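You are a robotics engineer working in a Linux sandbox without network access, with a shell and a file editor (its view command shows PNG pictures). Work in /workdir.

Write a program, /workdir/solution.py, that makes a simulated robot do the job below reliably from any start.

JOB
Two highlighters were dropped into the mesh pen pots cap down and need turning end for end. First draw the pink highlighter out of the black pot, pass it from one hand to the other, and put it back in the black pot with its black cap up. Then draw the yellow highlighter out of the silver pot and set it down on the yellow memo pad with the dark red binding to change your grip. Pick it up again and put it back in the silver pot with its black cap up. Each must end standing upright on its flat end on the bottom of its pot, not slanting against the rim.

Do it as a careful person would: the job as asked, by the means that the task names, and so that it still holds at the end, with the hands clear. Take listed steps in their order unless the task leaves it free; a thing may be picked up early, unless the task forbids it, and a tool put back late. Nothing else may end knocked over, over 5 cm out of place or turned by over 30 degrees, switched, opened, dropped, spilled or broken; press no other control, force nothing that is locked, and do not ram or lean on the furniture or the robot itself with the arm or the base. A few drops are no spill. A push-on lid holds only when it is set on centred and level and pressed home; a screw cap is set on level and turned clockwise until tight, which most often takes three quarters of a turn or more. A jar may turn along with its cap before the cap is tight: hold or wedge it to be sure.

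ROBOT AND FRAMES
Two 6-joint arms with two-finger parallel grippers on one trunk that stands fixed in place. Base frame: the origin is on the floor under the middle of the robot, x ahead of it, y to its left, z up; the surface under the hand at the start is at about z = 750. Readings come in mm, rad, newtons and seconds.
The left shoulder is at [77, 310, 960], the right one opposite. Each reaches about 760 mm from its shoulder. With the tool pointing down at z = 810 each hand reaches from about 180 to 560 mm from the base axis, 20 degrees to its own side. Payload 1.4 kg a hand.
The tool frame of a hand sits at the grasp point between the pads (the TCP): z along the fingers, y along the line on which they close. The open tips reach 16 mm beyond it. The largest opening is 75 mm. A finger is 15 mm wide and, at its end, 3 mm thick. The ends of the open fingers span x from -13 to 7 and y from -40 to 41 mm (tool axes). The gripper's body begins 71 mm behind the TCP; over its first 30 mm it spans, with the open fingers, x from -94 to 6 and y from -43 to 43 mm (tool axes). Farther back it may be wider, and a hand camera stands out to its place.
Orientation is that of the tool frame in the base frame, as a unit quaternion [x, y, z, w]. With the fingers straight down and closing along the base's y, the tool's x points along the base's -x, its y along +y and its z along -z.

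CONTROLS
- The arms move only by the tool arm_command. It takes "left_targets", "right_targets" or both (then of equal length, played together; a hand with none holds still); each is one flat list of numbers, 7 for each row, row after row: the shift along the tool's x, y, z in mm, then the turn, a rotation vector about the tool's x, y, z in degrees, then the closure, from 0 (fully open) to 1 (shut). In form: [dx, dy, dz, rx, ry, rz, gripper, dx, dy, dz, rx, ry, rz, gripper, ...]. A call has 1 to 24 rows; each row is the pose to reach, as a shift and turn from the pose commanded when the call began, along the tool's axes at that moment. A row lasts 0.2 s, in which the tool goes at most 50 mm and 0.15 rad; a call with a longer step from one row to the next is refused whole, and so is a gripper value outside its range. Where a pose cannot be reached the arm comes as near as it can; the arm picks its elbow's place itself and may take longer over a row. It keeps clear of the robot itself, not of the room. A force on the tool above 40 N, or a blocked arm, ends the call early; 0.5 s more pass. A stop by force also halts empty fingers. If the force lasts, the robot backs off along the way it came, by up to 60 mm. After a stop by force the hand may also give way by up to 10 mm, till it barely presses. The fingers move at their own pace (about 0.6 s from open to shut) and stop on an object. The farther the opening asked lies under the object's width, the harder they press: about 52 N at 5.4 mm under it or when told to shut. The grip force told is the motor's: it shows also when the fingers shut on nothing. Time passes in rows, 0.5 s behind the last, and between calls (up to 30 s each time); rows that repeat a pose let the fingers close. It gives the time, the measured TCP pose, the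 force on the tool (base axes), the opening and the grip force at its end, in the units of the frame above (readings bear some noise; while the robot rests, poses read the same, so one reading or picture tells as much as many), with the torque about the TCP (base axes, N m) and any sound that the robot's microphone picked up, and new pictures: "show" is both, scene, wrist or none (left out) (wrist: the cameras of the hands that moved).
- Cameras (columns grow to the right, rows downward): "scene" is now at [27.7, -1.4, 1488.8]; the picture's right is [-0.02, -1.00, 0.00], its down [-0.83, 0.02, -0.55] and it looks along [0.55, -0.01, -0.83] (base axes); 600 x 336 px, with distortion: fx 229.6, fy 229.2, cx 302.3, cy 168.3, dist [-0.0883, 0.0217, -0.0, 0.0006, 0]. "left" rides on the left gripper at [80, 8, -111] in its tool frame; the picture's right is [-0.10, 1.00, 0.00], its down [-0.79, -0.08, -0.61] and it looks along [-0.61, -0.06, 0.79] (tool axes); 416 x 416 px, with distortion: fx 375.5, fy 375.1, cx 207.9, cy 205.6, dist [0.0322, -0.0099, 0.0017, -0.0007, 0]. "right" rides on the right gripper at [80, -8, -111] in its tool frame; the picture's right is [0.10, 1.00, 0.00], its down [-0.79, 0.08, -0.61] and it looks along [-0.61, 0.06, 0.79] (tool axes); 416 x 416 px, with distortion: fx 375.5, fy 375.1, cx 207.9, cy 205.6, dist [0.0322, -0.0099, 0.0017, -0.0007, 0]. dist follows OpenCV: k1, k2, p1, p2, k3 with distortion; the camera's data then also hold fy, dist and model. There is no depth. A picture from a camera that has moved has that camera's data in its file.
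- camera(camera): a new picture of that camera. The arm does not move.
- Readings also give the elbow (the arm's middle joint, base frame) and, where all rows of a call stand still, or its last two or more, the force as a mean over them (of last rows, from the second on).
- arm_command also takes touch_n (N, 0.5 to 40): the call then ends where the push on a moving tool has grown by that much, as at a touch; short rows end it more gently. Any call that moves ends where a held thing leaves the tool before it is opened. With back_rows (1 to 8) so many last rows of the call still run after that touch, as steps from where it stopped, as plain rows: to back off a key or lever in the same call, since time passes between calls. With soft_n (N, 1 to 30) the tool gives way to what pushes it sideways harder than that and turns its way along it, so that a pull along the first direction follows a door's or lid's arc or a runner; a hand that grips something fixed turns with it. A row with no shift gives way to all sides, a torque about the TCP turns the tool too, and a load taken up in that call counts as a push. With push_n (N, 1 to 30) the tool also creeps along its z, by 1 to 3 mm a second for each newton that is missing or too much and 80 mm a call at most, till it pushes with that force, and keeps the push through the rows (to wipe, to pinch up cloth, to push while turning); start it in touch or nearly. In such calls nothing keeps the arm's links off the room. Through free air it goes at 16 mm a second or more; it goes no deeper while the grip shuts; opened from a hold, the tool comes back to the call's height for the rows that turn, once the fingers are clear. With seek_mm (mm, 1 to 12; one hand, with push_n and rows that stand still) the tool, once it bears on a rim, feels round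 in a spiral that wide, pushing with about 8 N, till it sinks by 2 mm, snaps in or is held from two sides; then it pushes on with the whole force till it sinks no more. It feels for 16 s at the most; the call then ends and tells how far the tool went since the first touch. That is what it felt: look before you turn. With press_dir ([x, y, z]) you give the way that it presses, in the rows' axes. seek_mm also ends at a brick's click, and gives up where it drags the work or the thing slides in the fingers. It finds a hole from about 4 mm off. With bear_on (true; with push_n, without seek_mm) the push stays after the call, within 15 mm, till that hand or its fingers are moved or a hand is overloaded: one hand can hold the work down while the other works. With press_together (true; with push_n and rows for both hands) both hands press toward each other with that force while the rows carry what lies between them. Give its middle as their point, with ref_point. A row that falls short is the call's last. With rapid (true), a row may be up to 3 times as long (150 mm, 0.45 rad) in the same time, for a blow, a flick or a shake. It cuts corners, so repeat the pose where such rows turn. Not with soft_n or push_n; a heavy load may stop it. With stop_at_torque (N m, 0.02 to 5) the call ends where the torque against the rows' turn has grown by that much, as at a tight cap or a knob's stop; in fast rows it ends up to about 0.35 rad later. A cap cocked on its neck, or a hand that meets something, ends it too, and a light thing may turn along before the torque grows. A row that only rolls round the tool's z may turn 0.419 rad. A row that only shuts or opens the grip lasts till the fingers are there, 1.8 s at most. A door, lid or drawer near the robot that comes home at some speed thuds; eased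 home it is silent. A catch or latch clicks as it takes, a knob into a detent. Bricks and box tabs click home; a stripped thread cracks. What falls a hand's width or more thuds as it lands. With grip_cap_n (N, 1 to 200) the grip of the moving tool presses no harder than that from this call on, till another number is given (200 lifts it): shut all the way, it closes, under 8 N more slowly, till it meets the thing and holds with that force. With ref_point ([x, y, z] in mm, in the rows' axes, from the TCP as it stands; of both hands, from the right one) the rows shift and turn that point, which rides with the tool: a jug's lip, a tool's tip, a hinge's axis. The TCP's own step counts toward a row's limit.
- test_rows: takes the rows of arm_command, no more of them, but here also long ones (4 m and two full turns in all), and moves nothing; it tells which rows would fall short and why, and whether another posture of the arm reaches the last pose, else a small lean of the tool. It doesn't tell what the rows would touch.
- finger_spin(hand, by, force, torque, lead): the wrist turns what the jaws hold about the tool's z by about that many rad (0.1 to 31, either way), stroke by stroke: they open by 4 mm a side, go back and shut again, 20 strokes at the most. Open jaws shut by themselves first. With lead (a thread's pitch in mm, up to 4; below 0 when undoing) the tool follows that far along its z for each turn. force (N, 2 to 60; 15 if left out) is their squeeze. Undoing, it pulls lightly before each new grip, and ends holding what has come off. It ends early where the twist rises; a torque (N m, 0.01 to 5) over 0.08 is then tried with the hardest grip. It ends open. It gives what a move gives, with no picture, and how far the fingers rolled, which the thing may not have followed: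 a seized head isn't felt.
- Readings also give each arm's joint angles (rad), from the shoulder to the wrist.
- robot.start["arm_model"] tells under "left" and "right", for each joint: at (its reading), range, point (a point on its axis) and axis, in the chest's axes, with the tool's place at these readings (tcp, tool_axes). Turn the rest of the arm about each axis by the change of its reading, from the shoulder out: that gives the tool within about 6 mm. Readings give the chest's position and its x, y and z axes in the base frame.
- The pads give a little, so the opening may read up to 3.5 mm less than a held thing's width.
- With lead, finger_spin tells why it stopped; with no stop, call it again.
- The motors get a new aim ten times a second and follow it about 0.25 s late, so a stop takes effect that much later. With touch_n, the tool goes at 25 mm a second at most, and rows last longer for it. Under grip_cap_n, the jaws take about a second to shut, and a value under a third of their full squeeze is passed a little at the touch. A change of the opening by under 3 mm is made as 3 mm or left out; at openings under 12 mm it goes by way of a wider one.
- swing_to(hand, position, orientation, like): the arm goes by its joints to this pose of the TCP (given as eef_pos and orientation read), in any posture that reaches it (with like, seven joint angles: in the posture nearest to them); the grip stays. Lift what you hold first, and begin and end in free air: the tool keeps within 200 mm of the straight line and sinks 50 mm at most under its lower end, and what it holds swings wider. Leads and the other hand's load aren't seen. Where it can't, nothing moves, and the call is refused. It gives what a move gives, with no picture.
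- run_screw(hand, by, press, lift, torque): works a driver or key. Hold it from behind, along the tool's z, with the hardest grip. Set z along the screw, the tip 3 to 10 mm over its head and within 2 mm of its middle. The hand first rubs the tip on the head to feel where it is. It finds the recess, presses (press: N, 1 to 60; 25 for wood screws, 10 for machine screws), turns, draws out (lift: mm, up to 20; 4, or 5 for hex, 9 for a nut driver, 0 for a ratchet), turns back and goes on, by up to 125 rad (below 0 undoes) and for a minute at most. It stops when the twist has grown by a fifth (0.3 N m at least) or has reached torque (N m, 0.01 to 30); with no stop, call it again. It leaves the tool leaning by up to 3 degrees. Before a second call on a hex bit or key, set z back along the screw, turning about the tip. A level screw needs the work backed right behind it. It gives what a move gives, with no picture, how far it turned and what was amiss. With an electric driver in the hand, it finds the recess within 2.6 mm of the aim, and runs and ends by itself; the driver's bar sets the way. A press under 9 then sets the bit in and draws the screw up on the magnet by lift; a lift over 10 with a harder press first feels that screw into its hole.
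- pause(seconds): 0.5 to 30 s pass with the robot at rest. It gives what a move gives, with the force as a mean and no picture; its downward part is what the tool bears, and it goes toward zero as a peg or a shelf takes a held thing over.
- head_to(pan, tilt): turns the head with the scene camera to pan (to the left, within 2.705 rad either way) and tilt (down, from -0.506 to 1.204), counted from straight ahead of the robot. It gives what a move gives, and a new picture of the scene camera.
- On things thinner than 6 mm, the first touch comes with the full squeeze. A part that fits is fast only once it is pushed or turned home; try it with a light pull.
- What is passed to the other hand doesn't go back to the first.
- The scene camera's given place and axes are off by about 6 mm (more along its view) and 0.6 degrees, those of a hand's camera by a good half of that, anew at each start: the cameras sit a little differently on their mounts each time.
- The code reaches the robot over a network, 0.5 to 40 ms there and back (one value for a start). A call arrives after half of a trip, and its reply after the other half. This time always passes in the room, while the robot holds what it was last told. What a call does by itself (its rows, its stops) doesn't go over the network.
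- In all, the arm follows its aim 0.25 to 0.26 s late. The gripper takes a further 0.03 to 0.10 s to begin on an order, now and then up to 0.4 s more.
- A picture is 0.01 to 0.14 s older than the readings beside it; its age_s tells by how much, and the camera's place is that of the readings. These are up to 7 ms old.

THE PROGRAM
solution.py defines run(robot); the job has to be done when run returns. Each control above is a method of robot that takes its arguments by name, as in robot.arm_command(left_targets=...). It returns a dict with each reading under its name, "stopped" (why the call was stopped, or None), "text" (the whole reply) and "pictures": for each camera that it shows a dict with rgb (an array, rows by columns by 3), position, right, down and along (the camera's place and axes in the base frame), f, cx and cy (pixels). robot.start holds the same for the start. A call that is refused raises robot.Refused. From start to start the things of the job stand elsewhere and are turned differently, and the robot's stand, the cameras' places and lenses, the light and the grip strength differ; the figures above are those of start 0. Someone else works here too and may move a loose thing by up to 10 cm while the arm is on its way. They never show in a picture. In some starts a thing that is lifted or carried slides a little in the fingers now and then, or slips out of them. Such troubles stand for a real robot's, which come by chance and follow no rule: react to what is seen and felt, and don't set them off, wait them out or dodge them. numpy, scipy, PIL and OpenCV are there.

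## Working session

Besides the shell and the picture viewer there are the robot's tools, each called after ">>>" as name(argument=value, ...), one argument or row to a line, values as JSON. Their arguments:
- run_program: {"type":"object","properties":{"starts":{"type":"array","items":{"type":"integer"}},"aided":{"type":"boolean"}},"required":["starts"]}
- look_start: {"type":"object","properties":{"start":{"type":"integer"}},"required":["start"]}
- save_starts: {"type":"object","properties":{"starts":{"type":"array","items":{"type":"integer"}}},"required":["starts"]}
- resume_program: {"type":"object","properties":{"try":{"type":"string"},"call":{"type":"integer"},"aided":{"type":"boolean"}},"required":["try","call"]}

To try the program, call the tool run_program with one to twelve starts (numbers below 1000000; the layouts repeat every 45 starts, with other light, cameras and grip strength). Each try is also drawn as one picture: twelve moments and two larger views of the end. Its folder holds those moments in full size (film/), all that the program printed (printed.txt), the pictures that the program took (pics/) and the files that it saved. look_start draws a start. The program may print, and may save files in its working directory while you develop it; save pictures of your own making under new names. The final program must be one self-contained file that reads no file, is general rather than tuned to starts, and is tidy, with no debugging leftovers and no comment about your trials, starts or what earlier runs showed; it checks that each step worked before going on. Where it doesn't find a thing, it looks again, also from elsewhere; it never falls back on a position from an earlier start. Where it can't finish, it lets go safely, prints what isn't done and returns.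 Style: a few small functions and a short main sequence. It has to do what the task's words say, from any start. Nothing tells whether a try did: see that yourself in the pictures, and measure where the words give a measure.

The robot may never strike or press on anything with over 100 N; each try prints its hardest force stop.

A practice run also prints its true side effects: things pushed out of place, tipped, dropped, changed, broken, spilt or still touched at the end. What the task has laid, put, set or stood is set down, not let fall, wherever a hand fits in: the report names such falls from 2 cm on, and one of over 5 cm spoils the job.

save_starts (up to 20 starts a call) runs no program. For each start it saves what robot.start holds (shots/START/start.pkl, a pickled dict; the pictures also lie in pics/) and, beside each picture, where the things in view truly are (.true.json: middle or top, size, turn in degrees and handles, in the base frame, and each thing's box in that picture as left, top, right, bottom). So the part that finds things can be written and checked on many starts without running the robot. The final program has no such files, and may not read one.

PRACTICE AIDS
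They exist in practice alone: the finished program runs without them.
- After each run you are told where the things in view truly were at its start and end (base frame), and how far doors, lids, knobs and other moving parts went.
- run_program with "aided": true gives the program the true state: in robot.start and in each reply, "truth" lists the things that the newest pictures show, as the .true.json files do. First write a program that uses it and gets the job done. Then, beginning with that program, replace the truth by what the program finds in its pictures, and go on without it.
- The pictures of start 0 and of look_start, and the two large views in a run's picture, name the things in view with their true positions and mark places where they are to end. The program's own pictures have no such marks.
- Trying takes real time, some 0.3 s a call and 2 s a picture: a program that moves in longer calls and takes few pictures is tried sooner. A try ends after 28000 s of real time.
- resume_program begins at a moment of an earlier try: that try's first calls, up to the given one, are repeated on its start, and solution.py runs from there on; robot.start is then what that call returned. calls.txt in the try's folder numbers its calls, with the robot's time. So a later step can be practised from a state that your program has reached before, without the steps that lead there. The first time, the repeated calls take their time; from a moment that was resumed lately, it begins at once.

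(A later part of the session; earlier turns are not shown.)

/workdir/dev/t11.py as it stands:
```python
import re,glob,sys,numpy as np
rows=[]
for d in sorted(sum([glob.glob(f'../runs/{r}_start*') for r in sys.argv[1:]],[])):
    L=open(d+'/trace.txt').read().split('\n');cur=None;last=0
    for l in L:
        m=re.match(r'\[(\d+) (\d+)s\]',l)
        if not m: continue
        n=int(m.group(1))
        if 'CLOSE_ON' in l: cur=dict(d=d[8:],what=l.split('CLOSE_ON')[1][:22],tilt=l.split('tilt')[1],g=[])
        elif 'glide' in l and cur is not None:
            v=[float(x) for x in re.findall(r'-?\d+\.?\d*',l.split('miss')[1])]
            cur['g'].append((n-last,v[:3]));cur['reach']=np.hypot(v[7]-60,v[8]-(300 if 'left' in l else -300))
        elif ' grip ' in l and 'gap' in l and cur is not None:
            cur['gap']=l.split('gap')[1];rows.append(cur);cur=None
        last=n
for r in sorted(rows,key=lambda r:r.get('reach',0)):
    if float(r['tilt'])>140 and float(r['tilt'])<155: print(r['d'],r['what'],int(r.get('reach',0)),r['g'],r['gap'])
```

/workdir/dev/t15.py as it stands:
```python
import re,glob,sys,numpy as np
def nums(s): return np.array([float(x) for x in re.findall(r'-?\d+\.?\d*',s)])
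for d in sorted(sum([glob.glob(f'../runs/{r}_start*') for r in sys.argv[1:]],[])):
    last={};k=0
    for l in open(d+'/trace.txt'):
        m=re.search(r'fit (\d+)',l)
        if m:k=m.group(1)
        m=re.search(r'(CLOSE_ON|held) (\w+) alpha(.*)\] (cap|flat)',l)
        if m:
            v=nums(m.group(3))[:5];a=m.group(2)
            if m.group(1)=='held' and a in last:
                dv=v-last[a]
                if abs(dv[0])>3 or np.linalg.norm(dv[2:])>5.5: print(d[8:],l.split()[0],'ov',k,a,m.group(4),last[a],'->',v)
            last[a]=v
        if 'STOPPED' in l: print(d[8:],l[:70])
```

```bash
cd /workdir/runs; grep -v "glide" 018_start98/trace.txt | cut -c1-220 | sed -n 14,140p
```

```text
[45 64s]  fit 13 fingers share 0.97 moved [-4.4 -0.3  5.5  0.1 -0.  -0.1] [-4.4 -0.3  5.5]
[45 64s] CAL left [ 0.6  0.3  1.3 -2.8 -0.1  2.8 -0.2] [-1.5 -2.5 -0.5] [ 0.3 -1.1  0.  -0.2  0. ] right [-0.1  1.2 -0.3  1.4  2.6 -5.4 -0.3] [ 1.5  2.5 -0.4] [-0.4 -0.8 -0.1 -0.1 -0.2] {'pad': [460.6, 155.1, 750.0], 'bl
[45 64s] LOCATE pink
[50 72s]  fit 14 black pot share 0.61 moved [ 1.4  0.9  0.3 -0.1 -0.1 -0.3] [611.4 255.9 750.3]
[53 76s]  fit 15 black pot share 0.67 moved [ 1.7  2.2 -0.2  0.4  0.  -0. ] [611.7 257.2 749.8]
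[53 76s]  fit 16 pink share 0.68 moved [-0.2 -1.1  0.5 -0.1 -0.  -0. ] mid[613.4 248.9 811.9] ax[-16.   47.9 -86.3] tilt 149.7
[53 76s] PICK pink
[53 76s]  plan bring the black pot nearer 154.2 [14717]
[53 76s] CARRY_POT left pink
[53 76s] LOCATE black pot
[56 80s]  fit 18 black pot share 0.69 moved [-2.7 -1.6  0.1  0.1 -0.  -0.2] [612.3 258.4 750.1]
[56 80s]  plan carry the black pot 1.0 [0, 6]
[59 83s]  fit 19 black pot share 0.50 moved [-2.3 -1.2  0.7  0.2 -0.2  0.7] [612.7 258.8 750.7]
[64 89s]  grip left 0.0 gap 3.8
[75 106s]  grip left 26 gap 25.6
[76 107s] LOCATE black pot
[79 111s]  fit 20 black pot share 0.64 moved [-0.3  1.9 -1.   0.1  0.2  0.2] [584.7 106.9 749. ]
[79 111s] LOCATE pink
[85 121s]  fit 21 black pot share 0.44 moved [-5.   4.3  0.7 -0.3 -0.3 -0.2] [585.  104.3 750.7]
[88 125s]  fit 22 black pot share 0.66 moved [ 0.9  0.9 -0.1  0.  -0.2  0. ] [585.9 105.9 749.9]
[88 125s]  fit 23 pink share 0.67 moved [-0.2 -0.3  0.4 -0.   0.1 -0. ] mid[586.5 101.7 811. ] ax[-18.2  50.9 -84.1] tilt 147.3
[88 125s] PICK pink
[88 125s]  plan bring the black pot nearer 197.6 [8019]
[88 125s] CARRY_POT left pink
[88 125s] LOCATE black pot
[91 130s]  fit 25 black pot share 0.63 moved [ 0.5  1.2 -0.  -0.1 -0.1 -0.2] [585.5 106.2 750. ]
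[91 130s]  plan carry the black pot 0.9 [0, 6]
[94 134s]  fit 26 black pot share 0.50 moved [ 1.1 -0.2  0.2  0.  -0.2  0.1] [586.1 104.8 750.2]
[102 144s]  grip left 0.0 gap 3.2
[114 162s]  grip left 26 gap 26.2
[115 163s] LOCATE black pot
[118 166s]  fit 27 black pot share 0.56 moved [ 1.7 -0.3 -0.3 -0.1  0.2  0.1] [396.7  54.7 749.7]
[118 166s] LOCATE pink
[124 174s]  fit 28 black pot share 0.65 moved [ 1.  -1.5 -0.9 -0.1  0.  -0.1] [396.   53.5 749.1]
[128 181s]  fit 29 black pot share 0.58 moved [ 0.1 -2.5 -0.6 -0.3  0.2 -0.1] [395.1  52.5 749.4]
[128 181s]  fit 30 pink share 0.71 moved [-0.1 -0.5  0.7 -0.1  0.1 -0. ] mid[395.1  49.3 811.1] ax[-16.7  50.5 -84.7] tilt 147.9
[128 181s] PICK pink
[128 181s]  plan grip the pink pen 6.5 [1, 18, 0]
[130 185s] CLOSE_ON right alpha 0.0 skew 0.0 end [1. 0. 1.] flat mid[395.1  49.3 811.6] ax[-16.7  50.5 -84.7] tilt 147.9
[133 189s]  fit 32 pink share 0.56 moved [-3.6  4.7 -1.8 -0.  -0.   0. ] mid[396.6  51.5 811.9] ax[-16.6  50.5 -84.7] tilt 147.9
[133 189s]  fit 33 pink share 0.56 moved [-0.6  0.1  1.4  0.   0.1  0. ] mid[396.6  51.8 810.4] ax[-16.7  50.6 -84.6] tilt 147.8
[136 193s]  fit 34 pink share 0.58 moved [-4.8  3.5 -3.   0.  -0.3  0. ] mid[396.7  51.3 811.6] ax[-16.5  50.  -85. ] tilt 148.2
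[136 193s]  fit 35 pink share 0.58 moved [-1.2  0.1  2.2  0.1  0.1  0. ] mid[396.7  51.5 809.1] ax[-16.6  50.1 -84.9] tilt 148.1
[144 202s]  fit 36 pink share 0.55 moved [-3.4  3.4 -2.6 -0.  -0.2  0. ] mid[398.4  50.2 811.5] ax[-16.3  49.7 -85.2] tilt 148.4
[144 202s]  fit 37 pink share 0.56 moved [-0.7  0.1  1.1  0.   0.1 -0. ] mid[398.5  50.3 810.2] ax[-16.4  49.8 -85.1] tilt 148.3
[147 205s]  grip right 0.0 gap 13.4
[148 207s] CARRY_POT left pink
[148 207s] LOCATE black pot
[153 214s]  fit 38 black pot share 0.70 moved [ 1.3 -0.4 -0.8  0.1  0.1 -0.1] [396.3  54.6 749.2]
[153 214s]  plan carry the black pot 0.9 [0, 40]
[156 217s]  fit 39 black pot share 0.40 moved [-2.6 -1.6  0.2 -0.3 -0.1 -0. ] [397.4  53.4 750.2]
[156 217s] PRINT Setback: the black pot is not where it was
[156 217s] RECOVER
[156 217s] CARRY_POT left pink
[156 217s] LOCATE black pot
[159 221s]  fit 40 black pot share 0.65 moved [ 0.4  0.3  1.3 -0.3  0.3  0.1] [395.4  55.3 751.3]
[159 221s]  plan carry the black pot 0.9 [0, 40]
[162 226s]  fit 41 black pot share 0.43 moved [-2.8 -0.4  0.3 -0.1  0.2  0.1] [397.2  54.6 750.3]
[166 231s]  grip left 0.0 gap 3.8
[175 248s]  grip left 26 gap 25.9
[176 250s] LOCATE black pot
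[179 254s]  fit 42 black pot share 0.74 moved [ 1.9  1.6 -0.9  0.2  0.4  0.3] [611.9 256.6 749.1]
[179 254s] HAND_OVER right pink
[179 254s]  plan pass the pen 5.9 [0]
[183 261s] CLOSE_ON left alpha 75.0 skew 0.0 end [-11.6   0.    0.6] cap mid[460.8 128.  963.4] ax[ 48.1  83.6 -26.5] tilt 105.3
[187 266s]  fit 43 pink share 0.44 moved [-0.6 -0.3 -0.6 -0.2  0.3 -0. ] mid[460.6 127.4 961.4] ax[ 47.4  83.7 -27.4] tilt 105.9
[187 266s]  fit 45 pink share 0.44 moved [-0.3 -0.3 -3.5 -0.2 -2.1 -0. ] mid[460.6 127.4 961.4] ax[ 47.3  83.7 -27.5] tilt 106.0
[187 266s]  held right alpha 0.3 skew 0.2 end [ 0.4 -0.3  0.4] flat
[191 270s]  fit 47 pink share 0.47 moved [ 0.4 -0.3 -0.1 -0.2  0.  -0. ] mid[459.6 127.2 960.2] ax[ 47.2  83.8 -27.6] tilt 106.0
[191 270s]  fit 49 pink share 0.47 moved [ 0.7 -0.3 -3.  -0.2 -2.5 -0. ] mid[459.6 127.2 960.1] ax[ 47.1  83.8 -27.6] tilt 106.0
[191 270s]  held right alpha 0.3 skew 0.2 end [ 0.8 -0.3  0.3] flat
[196 276s]  fit 51 pink share 0.49 moved [-0.2 -0.4  0.8 -0.1  0.3 -0. ] mid[460.1 127.8 959.7] ax[ 47.   83.7 -28.1] tilt 106.3
[196 276s]  fit 53 pink share 0.48 moved [ 0.1 -0.5 -2.1 -0.1 -2.2 -0. ] mid[460.1 127.8 959.7] ax[ 47.   83.7 -28.1] tilt 106.3
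[196 276s]  held right alpha 0.6 skew 0.1 end [ 0.6 -0.4  1.2] flat
[198 278s]  grip left 0.0 gap 14.1
[199 279s]  grip right 50.0 gap 50.6
[202 284s] STAND left pink
[207 293s]  fit 55 black pot share 0.90 moved [ 1.9 -1.2  1.4 -0.  -0.3  0. ] [611.9 258.8 751.4]
[209 295s]  fit 56 pink share 0.52 moved [-0.1 -0.   0.8  0.1  1.1  0. ] mid[611.1 257.4 925.3] ax[ 3.3  0.7 99.9] tilt 1.9
[209 295s]  fit 58 pink share 0.52 moved [-0.1 -0.   0.8  0.1  1.1  0. ] mid[611.1 257.4 925.3] ax[ 3.3  0.7 99.9] tilt 1.9
[209 295s]  held left alpha 76.1 skew 0.1 end [-12.9  -0.3   2.6] cap
[213 300s]  fit 60 pink share 0.45 moved [ 0.5  0.1  0.1  0.1 -0.3  0. ] mid[612.5 258.8 827.1] ax[ -0.1  -0.  100. ] tilt 0.1
[213 300s]  fit 62 pink share 0.47 moved [ 1.   3.4  3.1  0.5 -0.4 -0. ] mid[612.9 258.8 827.2] ax[  0.   -0.8 100. ] tilt 0.5
[213 300s]  held left alpha 75.8 skew 0.1 end [-13.   -0.1   2.5] cap
[216 304s]  grip left 55.0 gap 55.4
[217 306s] LOCATE pink
[222 314s]  fit 64 black pot share 0.79 moved [-2.4 -1.9 -0.5  0.1  0.2 -0.9] [612.6 258.1 749.5]
[225 320s]  fit 65 black pot share 0.63 moved [-2.2  2.9 -0.7  0.2 -0.2  0.4] [612.8 257.9 749.3]
[225 320s]  fit 66 pink share 0.63 moved [ 0.  -0.1 -0.3  0.   0.  -0. ] mid[610.2 256.9 818. ] ax[ -0.6  -0.9 100. ] tilt 0.6
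[225 320s] LOCATE yellow
[228 325s]  fit 68 silver pot share 0.57 moved [-4.4  0.4  1.2 -0.2  0.2 -0.2] [550.6 -14.6 751.2]
[231 331s]  fit 69 silver pot share 0.55 moved [-1.2  3.4  1.7  0.  -0.  -0. ] [553.8 -11.6 751.7]
[231 331s]  fit 70 yellow share 0.43 moved [-0.9  1.1  0.2  0.7 -0.1 -1.5] mid[555.9  -6.2 811.4] ax[-25.4 -45.2 -85.5] tilt 148.8
[231 331s] PICK yellow
[231 331s]  plan grip the yellow pen 20.1 [0, 38, 4]
[231 331s] CLOSE_ON left alpha 90.0 skew 0.0 end [-9.  0. 11.] flat mid[555.9  -6.2 812.1] ax[-25.4 -45.2 -85.5] tilt 148.8
[235 340s]  fit 72 yellow share 0.20 moved [-1.1 -0.5  2.9 -0.  -0.  -0. ] mid[556.   -6.9 809. ] ax[-25.4 -45.1 -85.5] tilt 148.8
[235 340s]  fit 73 yellow share 0.35 moved [-16.2 -14.9  -9.   -0.   -0.    0. ] mid[578.1   2.1 808.3] ax[-25.4 -45.1 -85.6] tilt 148.8
[237 343s]  fit 74 yellow share 0.16 moved [-0.9 -3.4  5.4  0.   0.   0. ] mid[556.4  -7.7 809.1] ax[-25.4 -45.2 -85.5] tilt 148.8
[237 343s]  fit 75 yellow share 0.29 moved [-14.9 -12.9 -11.2  -0.   -0.   -0. ] mid[576.7   2.3 811. ] ax[-25.4 -45.1 -85.6] tilt 148.8
[240 346s]  fit 76 yellow share 0.07 moved [-3.  -1.8  4.8  0.   0.  -0. ] mid[555.8  -6.3 808.6] ax[-25.4 -45.2 -85.5] tilt 148.8
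[240 346s]  fit 77 yellow share 0.17 moved [-23.6 -21.7 -23.4  -0.   -0.    0. ] mid[590.5  11.3 816.4] ax[-25.4 -45.2 -85.5] tilt 148.8
[243 349s]  grip left 0.0 gap 13.8
[244 352s] LAY left yellow
[250 361s]  grip left 21 gap 20.5
[251 362s]  grip left 40.0 gap 39.7
[252 364s] LOCATE pad
[255 366s]  fit 78 pad share 0.89 moved [-3.9 -1.8  1.2 -0.4 -0.1  0.3] [458.2 158.9 751.2]
[255 366s] LOCATE yellow
[262 377s]  fit 79 yellow share 0.89 moved [-1.2  0.  -0.1  0.   0.7  0. ] mid[420.3 155.4 765.1] ax[-49.9 -86.7   1.2] tilt 89.3
[262 377s] PICK yellow
[262 377s]  plan grip the yellow pen 2.5 [0, 35, 18]
[262 377s] CLOSE_ON left alpha 75.0 skew 0.0 end [-11.6   0.    7.6] cap mid[420.3 155.4 765.5] ax[-49.9 -86.7   0. ] tilt 90.0
[265 381s]  fit 81 yellow share 0.37 moved [-0.5 -0.7 -3.5  0.  -0.   0. ] mid[421.2 155.5 765.4] ax[-49.9 -86.7  -0. ] tilt 90.0
[265 381s]  fit 82 yellow share 0.39 moved [-9.4  0.4 -0.2  0.  -0.  -0. ] mid[421.  155.9 756. ] ax[-49.8 -86.7  -0. ] tilt 90.0
[267 384s]  fit 83 yellow share 0.34 moved [-0.4  0.7 -1.6  0.1  0.  -0. ] mid[421.4 157.2 765. ] ax[-49.8 -86.7   0. ] tilt 90.0
[267 384s]  fit 84 yellow share 0.42 moved [-7.8  0.4  0.3  0.  -0.  -0. ] mid[420.9 157.2 757.2] ax[-49.8 -86.7  -0. ] tilt 90.0
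[270 387s]  fit 85 yellow share 0.34 moved [-0.3 -1.1 -0.4  0.1  0.   0. ] mid[421.7 157.5 764.8] ax[-49.7 -86.8   0. ] tilt 90.0
[270 387s]  fit 86 yellow share 0.45 moved [-6.7  0.5  0.9 -0.  -0.  -0. ] mid[420.9 157.  758.1] ax[-49.7 -86.8   0. ] tilt 90.0
[274 392s]  grip left 0.0 gap 13.8
[275 394s] STAND left yellow
[280 402s]  fit 87 silver pot share 0.61 moved [ 2.1  0.2  0.6 -0.1 -0.3 -0.1] [552.1 -14.8 750.6]
[282 403s]  fit 88 yellow share 0.54 moved [ 0.2  1.   0.7  0.3 -0.1  0. ] mid[552.5 -12.3 930.1] ax[ -0.1  -0.2 100. ] tilt 0.1
[282 403s]  fit 90 yellow share 0.53 moved [ 0.2  3.4  0.8  0.4 -0.1  0. ] mid[551.9 -12.8 930.1] ax[ -0.3  -0.4 100. ] tilt 0.3
[282 403s]  held left alpha 74.9 skew 0.3 end [-12.3   0.4   7.4] cap
[286 408s]  fit 92 yellow share 0.39 moved [-0.   1.2 -0.   0.3  0.2  0. ] mid[551.3 -15.  826.3] ax[  0.4  -0.5 100. ] tilt 0.4
[286 408s]  fit 94 yellow share 0.39 moved [-0.   1.2 -0.   0.3  0.2  0. ] mid[551.3 -15.  826.3] ax[  0.4  -0.5 100. ] tilt 0.4
```

```bash
cd /workdir/dev; python t14.py 018 | tail -30; python t15.py 018 | tail -50; python t11.py 018 | tail -40
```

```text
018_start2018 pink  75.0  t slant 0.00 [5.1 5.1 5.1] 13.7
018_start2018 yellow  105.0 t slant -0.00 [5.4 5.3 5.3] 13.5
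018_start23 pink  0.0 s t slant 0.00 [5.5 5.2 5.2] 13.4
018_start23 yellow  -45.0 t slant 0.50 [7.2 1.6 1.3] 13.3
018_start4020 pink  90.0  t slant -0.00 [4.9 4.9 4.9] 13.7
018_start4020 yellow  90.0  t slant -0.18 [3.8 2.3 2.1] 13.7
018_start48 pink  90.0  t slant -0.17 [4.6 3.2 3.9] 13.5
018_start48 yellow  105.0 t slant 0.00 [4.9 4.6 4.6] 13.5
018_start79 pink  0.0 s t slant 0.00 [5.4 4.8 4.8] 13.5
018_start79 yellow  90.0  t slant -0.00 [4.1 4.1 4.1] 13.5
018_start84 pink  60.0  t slant -0.09 [3.6 4.2 4.7] 13.5
018_start84 yellow  90.0  t slant -0.00 [4.4 4.3 4.3] 13.5
018_start86 pink  -20.0 t slant 0.17 [4.2 4.5 5.5] 13.3
018_start86 yellow  90.0  t slant -0.00 [4.3 4.3 4.3] 13.5
018_start98 pink  0.0 s t slant -0.00 [3.7 3.7 3.7] 13.4
018_start98 yellow  90.0  t slant -0.33 [3.4 1.2 1.6] 13.8
018_start79 [177 ov 70 left flat [60.   0.  -7.7  0.   6. ] -> [ 60.1  -0.1 -12.9   1.2   9.9]
018_start84 [206 ov 83 right cap [40.   0.  -7.4  0.  -6. ] -> [50.5 -0.7 -4.3 -0.3 -4. ]
018_start23  right alpha -45.0 ske 398 [(1, [-0.3, -0.9, -0.3]), (1, [0.6, 0.2, 0.1]), (1, [-0.5, -0.2, 1.0])]  13.3
018_start84  left alpha 60.0 skew  453 [(1, [-1.3, -0.1, -0.8]), (3, [-1.1, -0.7, -0.6]), (1, [-0.6, 0.7, -0.1])]  13.5
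018_start86  left alpha -20.0 skew 457 [(2, [-0.2, -0.6, 1.5]), (1, [0.4, 0.2, 0.6]), (1, [-0.1, 0.9, 0.0])]  13.3
018_start79  left alpha 0.0 skew 0 465 [(2, [-0.1, -0.4, 1.2]), (2, [0.0, -0.7, 0.1]), (5, [0.8, 0.4, 0.8])]  13.5
018_start23  left alpha 0.0 skew 0 466 [(2, [-0.2, -0.9, 0.6]), (3, [0.6, 0.7, 0.3]), (3, [0.2, 0.1, -0.7])]  13.4
018_start98  right alpha 0.0 skew  471 [(2, [0.2, -0.2, -0.1]), (7, [-0.0, -3.0, 0.7]), (2, [0.3, -0.4, -0.5])]  13.4
018_start2018  left alpha 75.0 skew  489 [(1, [-0.3, -0.0, 0.9]), (4, [0.8, 0.5, 0.8]), (2, [0.7, 0.2, 0.7])]  13.7
018_start4020  left alpha 90.0 skew  531 [(2, [-0.2, -0.1, -0.2]), (2, [1.1, -0.3, 0.8]), (1, [0.6, -0.2, 0.8])]  13.7
018_start48  left alpha 90.0 skew  566 [(1, [-0.4, -0.4, 0.3]), (5, [-0.6, 0.8, 0.0]), (3, [-0.4, 0.4, -0.4])]  13.5
018_start98  left alpha 90.0 skew  576 [(1, [0.3, -2.4, 0.7]), (2, [-0.1, 1.0, 0.4]), (2, [-0.7, -0.5, 0.2])]  13.8
018_start4020  left alpha 90.0 skew  577 [(2, [-0.6, -0.8, 0.9]), (2, [0.3, -0.3, 0.3]), (1, [0.4, 0.6, 0.5])]  13.7
018_start2018  left alpha 105.0 skew 586 [(2, [-0.9, 0.9, 0.1]), (2, [0.4, -0.7, -0.2]), (2, [-0.4, 1.1, -0.4])]  13.5
018_start84  left alpha 90.0 skew  592 [(1, [0.6, 1.1, 1.4]), (5, [-0.7, 0.9, 0.3]), (4, [-0.4, -0.7, -0.0])]  13.5
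018_start86  left alpha 90.0 skew  592 [(1, [1.9, 0.9, 2.0]), (2, [-0.9, -1.0, 0.2]), (7, [-2.5, 1.1, -1.5])]  13.5
018_start79  left alpha 90.0 skew  594 [(2, [-0.0, 1.0, 0.5]), (3, [1.0, -0.1, 0.3]), (2, [0.1, -0.6, -0.1])]  13.5
018_start48  left alpha 105.0 skew 605 [(1, [0.1, -0.5, 0.0]), (3, [-0.7, -0.7, -0.2]), (4, [-0.1, -0.7, -0.6])]  13.5
```

>>> run_program(
  starts=[17,18,19,20,21,22,24,25],
)

```text
start 17: the program ran to its end; ended at 358 s after 251 calls; force stops 0; side effects: none; picture: runs/019_start17/film.png
truly, at the start (base frame, mm): highlighter middle [479.0, 90.0, 816.0], turned 5.0 degrees; highlighter middle [450.0, -138.0, 815.0], turned -169.0 degrees; memo pad middle [338.0, 9.0, 754.0], turned -178.0 degrees; pen pot spare top [450.0, -130.0, 754.0], turned 0.0 degrees; artificial flower bunch middle [307.0, 511.0, 852.0], turned 4.0 degrees; marker cap middle [442.0, 515.0, 862.0], turned 83.0 degrees; flower pot middle [323.0, 528.0, 781.0], turned 4.0 degrees; marker cap middle [456.0, 515.0, 862.0], turned 90.0 degrees; marker cap middle [453.0, 557.0, 861.0], turned 180.0 degrees; pen pot middle [450.0, -130.0, 799.0], turned 0.0 degrees; black-capped marker middle [443.0, 496.0, 814.0], turned 83.0 degrees; blue-capped marker middle [456.0, 496.0, 814.0], turned 90.0 degrees; highlighter cap middle [450.0, -113.0, 773.0], turned -169.0 degrees; red-capped marker middle [454.0, 538.0, 814.0], turned 180.0 degrees; ballpoint cap middle [541.0, 459.0, 865.0], turned 90.0 degrees; ballpoint cap middle [541.0, 495.0, 862.0], turned 89.0 degrees
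truly, at the end (base frame, mm): highlighter middle [482.0, 80.0, 815.0], turned 112.0 degrees; pen pot top [480.0, 82.0, 754.0], turned 6.0 degrees; highlighter middle [447.0, -129.0, 815.0], turned 14.0 degrees; memo pad middle [338.0, 9.0, 754.0], turned -178.0 degrees; pen pot spare top [450.0, -130.0, 754.0], turned 0.0 degrees; artificial flower bunch middle [307.0, 511.0, 852.0], turned 4.0 degrees; marker cap middle [442.0, 515.0, 862.0], turned 83.0 degrees; marker cap middle [453.0, 557.0, 861.0], turned 180.0 degrees; ballpoint cap middle [541.0, 459.0, 865.0], turned 90.0 degrees; flower pot middle [323.0, 528.0, 781.0], turned 4.0 degrees; ballpoint cap middle [541.0, 495.0, 862.0], turned 89.0 degrees; red-capped marker middle [454.0, 538.0, 814.0], turned 180.0 degrees; highlighter cap middle [447.0, -129.0, 864.0], turned 14.0 degrees; pen stand middle [500.0, 509.0, 791.0], turned 0.0 degrees; pen pot middle [450.0, -130.0, 799.0], turned 0.0 degrees; highlighter cap middle [482.0, 80.0, 864.0], turned 112.0 degrees
[169] Setback: left arm: the pen slipped out
[194] Setback: left arm: the pen slipped out
[249] Both highlighters stand cap up in their pots.

start 18: the program ran to its end; ended at 297 s after 212 calls; force stops 0; side effects: none; picture: runs/019_start18/film.png
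truly, at the start (base frame, mm): highlighter middle [513.0, 169.0, 816.0], turned -154.0 degrees; pen pot top [509.0, 177.0, 754.0], turned -153.0 degrees; highlighter middle [486.0, -119.0, 815.0], turned 66.0 degrees; memo pad middle [314.0, -87.0, 754.0], turned -66.0 degrees; artificial flower bunch middle [307.0, 511.0, 852.0], turned 4.0 degrees; marker cap middle [442.0, 515.0, 862.0], turned 83.0 degrees; flower pot middle [323.0, 528.0, 781.0], turned 4.0 degrees; marker cap middle [456.0, 515.0, 862.0], turned 90.0 degrees; marker cap middle [453.0, 557.0, 861.0], turned 180.0 degrees; black-capped marker middle [443.0, 496.0, 814.0], turned 83.0 degrees; blue-capped marker middle [456.0, 496.0, 814.0], turned 90.0 degrees; red-capped marker middle [454.0, 538.0, 814.0], turned 180.0 degrees; ballpoint cap middle [541.0, 459.0, 865.0], turned 90.0 degrees; pen pot middle [493.0, -124.0, 799.0], turned -125.0 degrees; ballpoint cap middle [541.0, 495.0, 862.0], turned 89.0 degrees; pen stand middle [500.0, 509.0, 791.0], turned 0.0 degrees
truly, at the end (base frame, mm): highlighter middle [527.0, 164.0, 815.0], turned 79.0 degrees; pen pot top [509.0, 177.0, 754.0], turned -153.0 degrees; highlighter middle [493.0, -119.0, 815.0], turned 7.0 degrees; memo pad middle [314.0, -87.0, 754.0], turned -66.0 degrees; pen pot spare top [493.0, -120.0, 754.0], turned -119.0 degrees; artificial flower bunch middle [307.0, 511.0, 852.0], turned 4.0 degrees; marker cap middle [453.0, 557.0, 861.0], turned 180.0 degrees; flower pot middle [323.0, 528.0, 781.0], turned 4.0 degrees; ballpoint cap middle [541.0, 459.0, 865.0], turned 90.0 degrees; ballpoint cap middle [541.0, 495.0, 862.0], turned 89.0 degrees; ballpoint cap middle [561.0, 459.0, 865.0], turned 22.0 degrees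; ballpoint cap middle [564.0, 495.0, 862.0], turned 8.0 degrees; pen stand middle [500.0, 509.0, 791.0], turned 0.0 degrees; highlighter cap middle [493.0, -119.0, 864.0], turned 7.0 degrees; highlighter cap middle [527.0, 164.0, 864.0], turned 79.0 degrees; pen pot middle [509.0, 177.0, 799.0], turned -153.0 degrees
[175] Setback: the silver pot was not in sight
[210] Both highlighters stand cap up in their pots.

start 19: the program ran to its end; ended at 311 s after 220 calls; force stops 0; side effects: none; picture: runs/019_start19/film.png
truly, at the start (base frame, mm): highlighter middle [448.0, 202.0, 816.0], turned -110.0 degrees; pen pot top [439.0, 205.0, 754.0], turned -109.0 degrees; highlighter middle [400.0, -138.0, 815.0], turned -169.0 degrees; memo pad middle [268.0, 15.0, 754.0], turned 56.0 degrees; pen pot spare top [400.0, -130.0, 754.0], turned 0.0 degrees; artificial flower bunch middle [257.0, 511.0, 852.0], turned 4.0 degrees; marker cap middle [392.0, 515.0, 862.0], turned 83.0 degrees; marker cap middle [406.0, 515.0, 862.0], turned 90.0 degrees; marker cap middle [403.0, 557.0, 861.0], turned 180.0 degrees; flower pot middle [273.0, 528.0, 781.0], turned 4.0 degrees; black-capped marker middle [393.0, 496.0, 814.0], turned 83.0 degrees; blue-capped marker middle [406.0, 496.0, 814.0], turned 90.0 degrees; red-capped marker middle [404.0, 538.0, 814.0], turned 180.0 degrees; pen pot middle [400.0, -130.0, 799.0], turned 0.0 degrees; ballpoint cap middle [491.0, 459.0, 865.0], turned 90.0 degrees; highlighter cap middle [400.0, -113.0, 773.0], turned -169.0 degrees
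truly, at the end (base frame, mm): highlighter middle [441.0, 206.0, 815.0], turned 103.0 degrees; pen pot top [439.0, 205.0, 754.0], turned -109.0 degrees; highlighter middle [409.0, -136.0, 815.0], turned -72.0 degrees; memo pad middle [268.0, 15.0, 754.0], turned 56.0 degrees; pen pot spare top [413.0, -137.0, 754.0], turned -4.0 degrees; artificial flower bunch middle [257.0, 511.0, 852.0], turned 4.0 degrees; marker cap middle [392.0, 515.0, 862.0], turned 83.0 degrees; marker cap middle [406.0, 515.0, 862.0], turned 90.0 degrees; ballpoint cap middle [491.0, 459.0, 865.0], turned 90.0 degrees; marker cap middle [403.0, 557.0, 861.0], turned 180.0 degrees; ballpoint cap middle [511.0, 459.0, 865.0], turned 22.0 degrees; black-capped marker middle [393.0, 496.0, 814.0], turned 83.0 degrees; highlighter cap middle [441.0, 206.0, 864.0], turned 103.0 degrees; blue-capped marker middle [406.0, 496.0, 814.0], turned 90.0 degrees; red-capped marker middle [404.0, 538.0, 814.0], turned 180.0 degrees; flower pot middle [273.0, 528.0, 781.0], turned 4.0 degrees
[218] Both highlighters stand cap up in their pots.

start 20: the program ran to its end; ended at 276 s after 195 calls; force stops 0; side effects: none; picture: runs/019_start20/film.png
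truly, at the start (base frame, mm): highlighter middle [503.0, 143.0, 816.0], turned -154.0 degrees; pen pot top [499.0, 151.0, 754.0], turned -154.0 degrees; highlighter middle [432.0, -124.0, 815.0], turned 18.0 degrees; memo pad middle [347.0, 118.0, 754.0], turned -85.0 degrees; artificial flower bunch middle [307.0, 511.0, 852.0], turned 4.0 degrees; marker cap middle [442.0, 515.0, 862.0], turned 83.0 degrees; flower pot middle [323.0, 528.0, 781.0], turned 4.0 degrees; pen pot middle [433.0, -132.0, 799.0], turned -173.0 degrees; marker cap middle [456.0, 515.0, 862.0], turned 90.0 degrees; marker cap middle [453.0, 557.0, 861.0], turned 180.0 degrees; highlighter cap middle [435.0, -149.0, 773.0], turned 18.0 degrees; black-capped marker middle [443.0, 496.0, 814.0], turned 83.0 degrees; blue-capped marker middle [456.0, 496.0, 814.0], turned 90.0 degrees; red-capped marker middle [454.0, 538.0, 814.0], turned 180.0 degrees; ballpoint cap middle [541.0, 459.0, 865.0], turned 90.0 degrees; ballpoint cap middle [541.0, 495.0, 862.0], turned 89.0 degrees
truly, at the end (base frame, mm): highlighter middle [503.0, 147.0, 815.0], turned 83.0 degrees; pen pot top [499.0, 151.0, 754.0], turned -154.0 degrees; highlighter middle [432.0, -133.0, 815.0], turned 7.0 degrees; memo pad middle [347.0, 118.0, 754.0], turned -85.0 degrees; pen pot spare top [433.0, -132.0, 754.0], turned -173.0 degrees; artificial flower bunch middle [307.0, 511.0, 852.0], turned 4.0 degrees; marker cap middle [442.0, 515.0, 862.0], turned 83.0 degrees; marker cap middle [453.0, 557.0, 861.0], turned 180.0 degrees; ballpoint cap middle [541.0, 459.0, 865.0], turned 90.0 degrees; flower pot middle [323.0, 528.0, 781.0], turned 4.0 degrees; ballpoint cap middle [541.0, 495.0, 862.0], turned 89.0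 degrees; red-capped marker middle [454.0, 538.0, 814.0], turned 180.0 degrees; highlighter cap middle [432.0, -133.0, 864.0], turned 7.0 degrees; pen stand middle [500.0, 509.0, 791.0], turned 0.0 degrees; highlighter cap middle [503.0, 147.0, 864.0], turned 83.0 degrees; pen pot middle [433.0, -132.0, 799.0], turned -173.0 degrees
[193] Both highlighters stand cap up in their pots.

start 21: the program ran to its end; ended at 289 s after 211 calls; force stops 0; side effects: none; picture: runs/019_start21/film.png
truly, at the start (base frame, mm): highlighter middle [480.0, 276.0, 816.0], turned -11.0 degrees; pen pot top [478.0, 267.0, 754.0], turned -11.0 degrees; highlighter middle [450.0, -88.0, 815.0], turned -169.0 degrees; memo pad middle [377.0, 90.0, 754.0], turned -96.0 degrees; pen pot spare top [450.0, -80.0, 754.0], turned 0.0 degrees; artificial flower bunch middle [307.0, 561.0, 852.0], turned 4.0 degrees; flower pot middle [323.0, 578.0, 781.0], turned 4.0 degrees; marker cap middle [442.0, 565.0, 862.0], turned 83.0 degrees; marker cap middle [456.0, 565.0, 862.0], turned 90.0 degrees; pen pot middle [450.0, -80.0, 799.0], turned 0.0 degrees; marker cap middle [453.0, 607.0, 861.0], turned 180.0 degrees; highlighter cap middle [450.0, -63.0, 773.0], turned -169.0 degrees; black-capped marker middle [443.0, 546.0, 814.0], turned 83.0 degrees; blue-capped marker middle [456.0, 546.0, 814.0], turned 90.0 degrees; red-capped marker middle [454.0, 588.0, 814.0], turned 180.0 degrees; ballpoint cap middle [541.0, 509.0, 865.0], turned 90.0 degrees
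truly, at the end (base frame, mm): highlighter middle [477.0, 265.0, 815.0], turned -160.0 degrees; pen pot top [477.0, 267.0, 754.0], turned -11.0 degrees; highlighter middle [447.0, -80.0, 815.0], turned 11.0 degrees; memo pad middle [377.0, 90.0, 754.0], turned -96.0 degrees; artificial flower bunch middle [307.0, 561.0, 852.0], turned 4.0 degrees; highlighter cap middle [477.0, 265.0, 864.0], turned -160.0 degrees; marker cap middle [442.0, 565.0, 862.0], turned 83.0 degrees; marker cap middle [456.0, 565.0, 862.0], turned 90.0 degrees; black-capped marker middle [443.0, 546.0, 814.0], turned 83.0 degrees; pen pot middle [477.0, 267.0, 799.0], turned -11.0 degrees; blue-capped marker middle [456.0, 546.0, 814.0], turned 90.0 degrees; flower pot middle [323.0, 578.0, 781.0], turned 4.0 degrees; red-capped marker middle [454.0, 588.0, 814.0], turned 180.0 degrees; pen stand middle [500.0, 559.0, 791.0], turned 0.0 degrees; highlighter cap middle [447.0, -80.0, 864.0], turned 11.0 degrees; pen pot middle [450.0, -80.0, 799.0], turned 0.0 degrees
[209] Both highlighters stand cap up in their pots.

start 22: the program ran to its end; ended at 277 s after 203 calls; force stops 0; side effects: none; picture: runs/019_start22/film.png
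truly, at the start (base frame, mm): highlighter middle [518.0, 254.0, 816.0], turned -17.0 degrees; pen pot top [516.0, 245.0, 754.0], turned -17.0 degrees; highlighter middle [393.0, -70.0, 815.0], turned -103.0 degrees; memo pad middle [350.0, 100.0, 754.0], turned 104.0 degrees; pen pot middle [385.0, -67.0, 799.0], turned 66.0 degrees; highlighter cap middle [370.0, -60.0, 773.0], turned -103.0 degrees; pen pot middle [516.0, 245.0, 799.0], turned -17.0 degrees; highlighter cap middle [512.0, 230.0, 773.0], turned -17.0 degrees; artificial flower bunch middle [307.0, 511.0, 852.0], turned 4.0 degrees; marker cap middle [442.0, 515.0, 862.0], turned 83.0 degrees; marker cap middle [456.0, 515.0, 862.0], turned 90.0 degrees; ballpoint cap middle [541.0, 459.0, 865.0], turned 90.0 degrees; blue-capped marker middle [456.0, 496.0, 814.0], turned 90.0 degrees; ballpoint cap middle [561.0, 459.0, 865.0], turned 22.0 degrees; flower pot middle [323.0, 528.0, 781.0], turned 4.0 degrees; ballpoint cap middle [541.0, 495.0, 862.0], turned 89.0 degrees
truly, at the end (base frame, mm): highlighter middle [515.0, 244.0, 815.0], turned -158.0 degrees; pen pot top [515.0, 245.0, 754.0], turned -16.0 degrees; highlighter middle [385.0, -67.0, 815.0], turned -4.0 degrees; memo pad middle [350.0, 100.0, 754.0], turned 104.0 degrees; pen pot spare top [385.0, -67.0, 754.0], turned 66.0 degrees; artificial flower bunch middle [307.0, 511.0, 852.0], turned 4.0 degrees; marker cap middle [442.0, 515.0, 862.0], turned 83.0 degrees; marker cap middle [453.0, 557.0, 861.0], turned 180.0 degrees; ballpoint cap middle [541.0, 459.0, 865.0], turned 90.0 degrees; highlighter cap middle [515.0, 244.0, 864.0], turned -158.0 degrees; flower pot middle [323.0, 528.0, 781.0], turned 4.0 degrees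; ballpoint cap middle [541.0, 495.0, 862.0], turned 89.0 degrees; red-capped marker middle [454.0, 538.0, 814.0], turned 180.0 degrees; ballpoint cap middle [564.0, 495.0, 862.0], turned 8.0 degrees; pen stand middle [500.0, 509.0, 791.0], turned 0.0 degrees; pen pot middle [515.0, 245.0, 799.0], turned -16.0 degrees
[201] Both highlighters stand cap up in their pots.

start 24: the program ran to its end; ended at 279 s after 208 calls; force stops 0; side effects: none; picture: runs/019_start24/film.png
truly, at the start (base frame, mm): highlighter middle [530.0, 117.0, 816.0], turned 31.0 degrees; highlighter middle [450.0, -138.0, 815.0], turned -169.0 degrees; memo pad middle [366.0, 106.0, 754.0], turned 1.0 degrees; pen pot spare top [450.0, -130.0, 754.0], turned 0.0 degrees; artificial flower bunch middle [307.0, 511.0, 852.0], turned 4.0 degrees; marker cap middle [442.0, 515.0, 862.0], turned 83.0 degrees; flower pot middle [323.0, 528.0, 781.0], turned 4.0 degrees; marker cap middle [456.0, 515.0, 862.0], turned 90.0 degrees; marker cap middle [453.0, 557.0, 861.0], turned 180.0 degrees; black-capped marker middle [443.0, 496.0, 814.0], turned 83.0 degrees; blue-capped marker middle [456.0, 496.0, 814.0], turned 90.0 degrees; red-capped marker middle [454.0, 538.0, 814.0], turned 180.0 degrees; pen pot middle [450.0, -130.0, 799.0], turned 0.0 degrees; highlighter cap middle [450.0, -113.0, 773.0], turned -169.0 degrees; ballpoint cap middle [541.0, 459.0, 865.0], turned 90.0 degrees; ballpoint cap middle [541.0, 495.0, 862.0], turned 89.0 degrees
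truly, at the end (base frame, mm): highlighter middle [534.0, 108.0, 815.0], turned 59.0 degrees; highlighter middle [448.0, -130.0, 815.0], turned 16.0 degrees; memo pad middle [366.0, 106.0, 754.0], turned 1.0 degrees; artificial flower bunch middle [307.0, 511.0, 852.0], turned 4.0 degrees; marker cap middle [442.0, 515.0, 862.0], turned 83.0 degrees; marker cap middle [456.0, 515.0, 862.0], turned 90.0 degrees; marker cap middle [453.0, 557.0, 861.0], turned 180.0 degrees; ballpoint cap middle [541.0, 459.0, 865.0], turned 90.0 degrees; blue-capped marker middle [456.0, 496.0, 814.0], turned 90.0 degrees; ballpoint cap middle [541.0, 495.0, 862.0], turned 89.0 degrees; flower pot middle [323.0, 528.0, 781.0], turned 4.0 degrees; red-capped marker middle [454.0, 538.0, 814.0], turned 180.0 degrees; ballpoint cap middle [564.0, 495.0, 862.0], turned 8.0 degrees; highlighter cap middle [448.0, -130.0, 864.0], turned 16.0 degrees; ballpoint cap middle [551.0, 558.0, 864.0], turned -89.0 degrees; pen stand middle [500.0, 509.0, 791.0], turned 0.0 degrees
[206] Both highlighters stand cap up in their pots.

start 25: the program ran to its end; ended at 284 s after 200 calls; force stops 0; side effects: none; picture: runs/019_start25/film.png
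truly, at the start (base frame, mm): highlighter middle [428.0, 221.0, 816.0], turned 1.0 degrees; pen pot top [428.0, 212.0, 754.0], turned 1.0 degrees; highlighter middle [370.0, -92.0, 815.0], turned -168.0 degrees; memo pad middle [338.0, 71.0, 754.0], turned -97.0 degrees; pen pot middle [370.0, -84.0, 799.0], turned 1.0 degrees; highlighter cap middle [369.0, -67.0, 773.0], turned -168.0 degrees; pen pot middle [428.0, 212.0, 799.0], turned 1.0 degrees; highlighter cap middle [429.0, 196.0, 773.0], turned 1.0 degrees; ballpoint cap middle [491.0, 509.0, 865.0], turned 90.0 degrees; ballpoint cap middle [511.0, 509.0, 865.0], turned 22.0 degrees; artificial flower bunch middle [257.0, 561.0, 852.0], turned 4.0 degrees; marker cap middle [392.0, 565.0, 862.0], turned 83.0 degrees; marker cap middle [406.0, 565.0, 862.0], turned 90.0 degrees; black-capped marker middle [393.0, 546.0, 814.0], turned 83.0 degrees; blue-capped marker middle [406.0, 546.0, 814.0], turned 90.0 degrees; ballpoint cap middle [491.0, 545.0, 862.0], turned 89.0 degrees
truly, at the end (base frame, mm): highlighter middle [431.0, 209.0, 815.0], turned 102.0 degrees; pen pot top [428.0, 212.0, 754.0], turned 1.0 degrees; highlighter middle [371.0, -81.0, 815.0], turned -5.0 degrees; memo pad middle [338.0, 71.0, 754.0], turned -97.0 degrees; pen pot spare top [370.0, -84.0, 754.0], turned 2.0 degrees; highlighter cap middle [431.0, 209.0, 864.0], turned 102.0 degrees; marker cap middle [392.0, 565.0, 862.0], turned 83.0 degrees; artificial flower bunch middle [257.0, 561.0, 852.0], turned 4.0 degrees; marker cap middle [406.0, 565.0, 862.0], turned 90.0 degrees; ballpoint cap middle [491.0, 545.0, 862.0], turned 89.0 degrees; blue-capped marker middle [406.0, 546.0, 814.0], turned 90.0 degrees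; marker cap middle [403.0, 607.0, 861.0], turned 180.0 degrees; pen pot middle [428.0, 212.0, 799.0], turned 1.0 degrees; flower pot middle [273.0, 578.0, 781.0], turned 4.0 degrees; pen stand middle [450.0, 559.0, 791.0], turned 0.0 degrees; highlighter cap middle [371.0, -81.0, 864.0], turned -5.0 degrees
[198] Both highlighters stand cap up in their pots.
```

```bash
cd /workdir/dev; python t14.py 019; python t15.py 019; cd ../runs; grep -v "fit .* pad\|CAL" 019_start19/trace.txt | cut -c1-200 | awk '/LOCATE yellow/{f=1} f' | head -90
```

```text
019_start17 pink  0.0 s t slant -0.00 [5.2 5.2 5.2] 13.6
019_start17 yellow  90.0  t slant -0.00 [4.2 4.1 4.2] 13.6
019_start18 pink  75.0  t slant -0.00 [4.6 4.6 4.6] 13.6
019_start18 yellow  75.0  t slant -0.44 [5.1 0.6 1.1] 13.6
019_start19 pink  60.0  t slant -0.00 [5.2 5.2 5.2] 13.7
019_start19 yellow  105.0 t slant -0.00 [5.3 5.1 5.1] 13.9
019_start20 pink  75.0  t slant -0.00 [4.7 4.6 4.6] 13.5
019_start20 yellow  -60.0 t slant -0.00 [4.4 4.3 4.3] 13.2
019_start21 pink  40.0  t slant -0.08 [4.7 5.3 5.8] 13.4
019_start21 yellow  90.0  t slant -0.00 [4.9 4.9 4.9] 13.4
019_start22 pink  60.0  t slant -0.09 [3.6 4.2 4.7] 13.6
019_start22 yellow  90.0  t slant -0.00 [4.8 4.8 4.8] 13.4
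019_start24 pink  0.0 s t slant -0.00 [5.1 5.  5. ] 13.4
019_start24 yellow  90.0  t slant -0.00 [4.7 4.7 4.7] 13.6
019_start25 pink  -20.0 t slant -0.00 [6.2 6.2 6.2] 13.7
019_start25 yellow  90.0  t slant -0.00 [5.3 5.3 5.4] 13.3
019_start17 [169 234s] STOPPED stopped in row 5 (left hand): the held thing left t
019_start17 [194 273s] STOPPED stopped in row 8 (left hand): the held thing left t
[117 157s] LOCATE yellow
[122 165s]  fit 49 silver pot share 0.47 moved [-1.   1.8  0.3 -0.3 -0.1  0.1] [ 404.  -133.2  750.3]
[125 168s]  fit 50 silver pot share 0.49 moved [-1.2  2.1  2.3 -0.3  0.1 -0. ] [ 403.8 -132.9  752.3]
[125 168s]  fit 51 yellow share 0.83 moved [-0.2 -0.   0.4 -0.  -0.1 -7.1] mid[ 404.1 -139.8  811.9] ax[  0.5  50.9 -86.1] tilt 149.4
[125 168s] PICK yellow
[125 168s]  plan grip the yellow pen 11.0 [0, 42, 0]
[127 175s] CLOSE_ON left alpha 105.0 skew 0.0 end [-8.7  0.  13.6] flat mid[ 404.1 -139.8  812.4] ax[  0.5  50.9 -86.1] tilt 149.4
[130 179s]  fit 53 yellow share 0.19 moved [-3.4 -2.6  4.3  0.   0.   0. ] mid[ 404.6 -140.2  809.9] ax[  0.5  50.9 -86.1] tilt 149.4
[130 179s]  fit 54 yellow share 0.23 moved [-17.3  -0.2 -14.7   0.    0.   -0. ] mid[ 404.1 -162.6  813.7] ax[  0.5  50.9 -86.1] tilt 149.4
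[131 181s]  glide left miss [-1.2  2.1  0.7 -0.3 -0.1  0.2] tol 3 at [ 404.8 -128.6  868.6]
[132 182s]  fit 55 yellow share 0.11 moved [-3.4 -2.6  3.2 -0.1 -0.   0. ] mid[ 403.8 -143.3  799.6] ax[  0.6  50.9 -86.1] tilt 149.4
[132 182s]  fit 56 yellow share 0.14 moved [-1.  -0.1  2.4 -0.1  0.   0. ] mid[ 403.8 -143.   797. ] ax[  0.8  50.9 -86.1] tilt 149.4
[139 190s]  glide left miss [ 3.6  0.  -0.4  0.2  0.  -0.6] tol 1.5 at [ 403.6 -160.6  850.2]
[140 191s]  fit 57 yellow share 0.07 moved [-4.8 -0.9  3.1  0.   0.   0. ] mid[ 410.2 -149.3  788.8] ax[  0.5  50.9 -86.1] tilt 149.4
[140 191s]  fit 58 yellow share 0.08 moved [-12.3   0.6 -14.   -0.1  -0.   -0. ] mid[ 410.7 -167.1  794.6] ax[  0.6  50.9 -86.1] tilt 149.4
[147 200s]  glide left miss [ 2.8 -0.2 -0.7  0.1  0.4 -0.2] tol 1.3 at [ 403.6 -160.6  850.2]
[148 201s]  grip left 0.0 gap 13.9
[150 204s]  glide left miss [-5.2  0.9 -1.5 -1.3  1.9  1.1] tol 10 at [ 405.8 -185.6  967.2]
[150 204s] LAY left yellow
[153 210s]  glide left miss [1.  0.3 1.1 0.2 0.1 0. ] tol 2 at [287.4 -35.9 784.4]
[156 214s]  glide left miss [-0.1  1.5 -0.6 -0.2 -0.1  0. ] tol 2 at [287.4 -35.9 776.4]
[157 215s]  grip left 21 gap 20.6
[158 216s]  grip left 40.0 gap 39.6
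[159 218s]  glide left miss [-0.6  2.1 -5.2 -0.5 -0.4  0.2] tol 10 at [297.5 -19.5 848.3]
[159 218s] LOCATE pad
[162 222s] LOCATE yellow
[171 236s]  fit 60 yellow share 0.98 moved [-0.6 -0.   0.  -0.  -0.1 -5.5] mid[302.9   8.6 764.8] ax[56.1 82.8 -0.1] tilt 90.1
[171 236s] PICK yellow
[171 236s]  plan grip the yellow pen 2.0 [0, 33, 18]
[173 244s] CLOSE_ON left alpha 75.0 skew 0.0 end [-11.6   0.    0.6] cap mid[302.9   8.6 765.5] ax[56.1 82.8  0. ] tilt 90.0
[176 248s]  fit 62 yellow share 0.40 moved [-0.   0.3  0.1  0.   0.  -0. ] mid[303.2   8.5 765.5] ax[56.1 82.8  0. ] tilt 90.0
[176 248s]  fit 63 yellow share 0.44 moved [-6.6  0.2  0.3 -0.  -0.  -0. ] mid[303.6   8.6 758.9] ax[56.1 82.8  0. ] tilt 90.0
[177 249s]  glide left miss [ 1.1 -0.2  1.2 -0.3  0.3 -0.3] tol 3 at [337.4  59.  798.1]
[178 250s]  fit 64 yellow share 0.39 moved [-1.2 -2.2 -3.4 -0.1  0.   0. ] mid[302.    8.7 765.2] ax[56.2 82.7  0.1] tilt 90.0
[178 250s]  fit 65 yellow share 0.46 moved [-6.2  0.1  0.7 -0.1  0.  -0. ] mid[302.6   9.2 759. ] ax[56.4 82.6  0.1] tilt 90.0
[181 254s]  glide left miss [-0.  -0.4 -0.5  0.  -0.1  0.1] tol 1.5 at [331.9  52.7 768.8]
[182 255s]  fit 66 yellow share 0.33 moved [-0.8 -0.1 -1.4 -0.   0.   0. ] mid[303.4   9.3 765.7] ax[56.2 82.7  0.2] tilt 89.9
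[182 255s]  fit 67 yellow share 0.53 moved [-6.4  0.5  1.6 -0.   0.  -0. ] mid[304.8  10.3 759.2] ax[56.3 82.7  0.2] tilt 89.9
[184 257s]  glide left miss [-0.2 -0.2 -0.1 -0.1 -0.2  0.1] tol 1.3 at [333.4  53.4 769.4]
[185 258s]  grip left 0.0 gap 13.9
[186 260s]  glide left miss [ 1.1 -1.4 -4.2  0.5 -0.1  0.1] tol 10 at [332.8  53.5 883.6]
[186 260s] STAND left yellow
[191 269s]  fit 68 silver pot share 0.57 moved [ 0.5 -0.   0.8 -0.3 -0.1 -0.1] [ 415.5 -140.   750.8]
[193 271s]  fit 69 yellow share 0.55 moved [ 2. -0.  1.  0. -0.  0.] mid[ 404.1 -133.8  924.9] ax[  1.7  -0.9 100. ] tilt 1.1
[193 271s]  fit 71 yellow share 0.53 moved [ 1.2  2.6  6.7  0.1 -0.1 -0. ] mid[ 403.5 -133.   924.6] ax[  1.6  -0.9 100. ] tilt 1.1
[193 271s]  held left alpha 75.0 skew 0.0 end [-13.   -0.    2.3] cap
[194 273s]  glide left miss [-1.   0.6 -0.2  0.  -0.1 -0. ] tol 5 at [ 414.  -134.5  982.5]
[196 276s]  glide left miss [-0.1  0.6 -0.6  0.  -0.1  0.2] tol 2 at [ 414.  -134.5  878.5]
[198 277s]  fit 73 yellow share 0.28 moved [ 1.4  0.1  0.4  0.  -0.6 -0. ] mid[ 415.4 -140.5  826.3] ax[  0.1   0.9 100. ] tilt 0.5
[198 277s]  fit 75 yellow share 0.27 moved [ 1.7 -0.  -5.5  0.  -0.6  0. ] mid[ 415.3 -140.8  826.4] ax[  0.1   0.9 100. ] tilt 0.5
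[198 277s]  held left alpha 74.4 skew 0.0 end [-13.4   0.    2.3] cap
[200 281s]  glide left miss [-1.1 -0.5 -0.1  0.3 -0.2 -0.1] tol 1.3 at [ 413.9 -134.2  870.2]
[201 282s]  grip left 55.0 gap 54.7
[202 283s]  glide left miss [-2.3 -0.5 -1.5  0.  -0.2  0.2] tol 10 at [401.4 -62.9 889.6]
[202 283s] LOCATE yellow
[207 291s]  fit 77 silver pot share 0.50 moved [ 0.8  0.4  0.  -0.2 -0.  -0.2] [ 415.8 -139.6  750. ]
[210 295s]  fit 78 silver pot share 0.61 moved [-0.6 -0.1 -0.   0.2  0.4 -0.1] [ 414.4 -140.1  750. ]
[210 295s]  fit 79 yellow share 0.46 moved [ 0.8 -0.5 -0.4  0.   0.  -0.9] mid[ 411.6 -137.9  817.9] ax[  0.2  -0.6 100. ] tilt 0.3
[210 295s] LOCATE pink
[215 301s]  fit 81 black pot share 0.66 moved [-0.2  2.4  0.   0.  -0.2  0.1] [444.8 202.4 750. ]
[218 306s]  fit 82 black pot share 0.64 moved [-0.1  2.8  0.4  0.   0.1  0. ] [444.9 202.8 750.4]
[218 306s]  fit 83 pink share 0.50 moved [-0.1  0.1 -0.4  0.  -0.   0. ] mid[447.  204.1 817.9] ax[  0.1   0.2 100. ] tilt 0.1
[218 306s] PRINT Both highlighters stand cap up in their pots.
[220 310s] cpu 29.394355578
```

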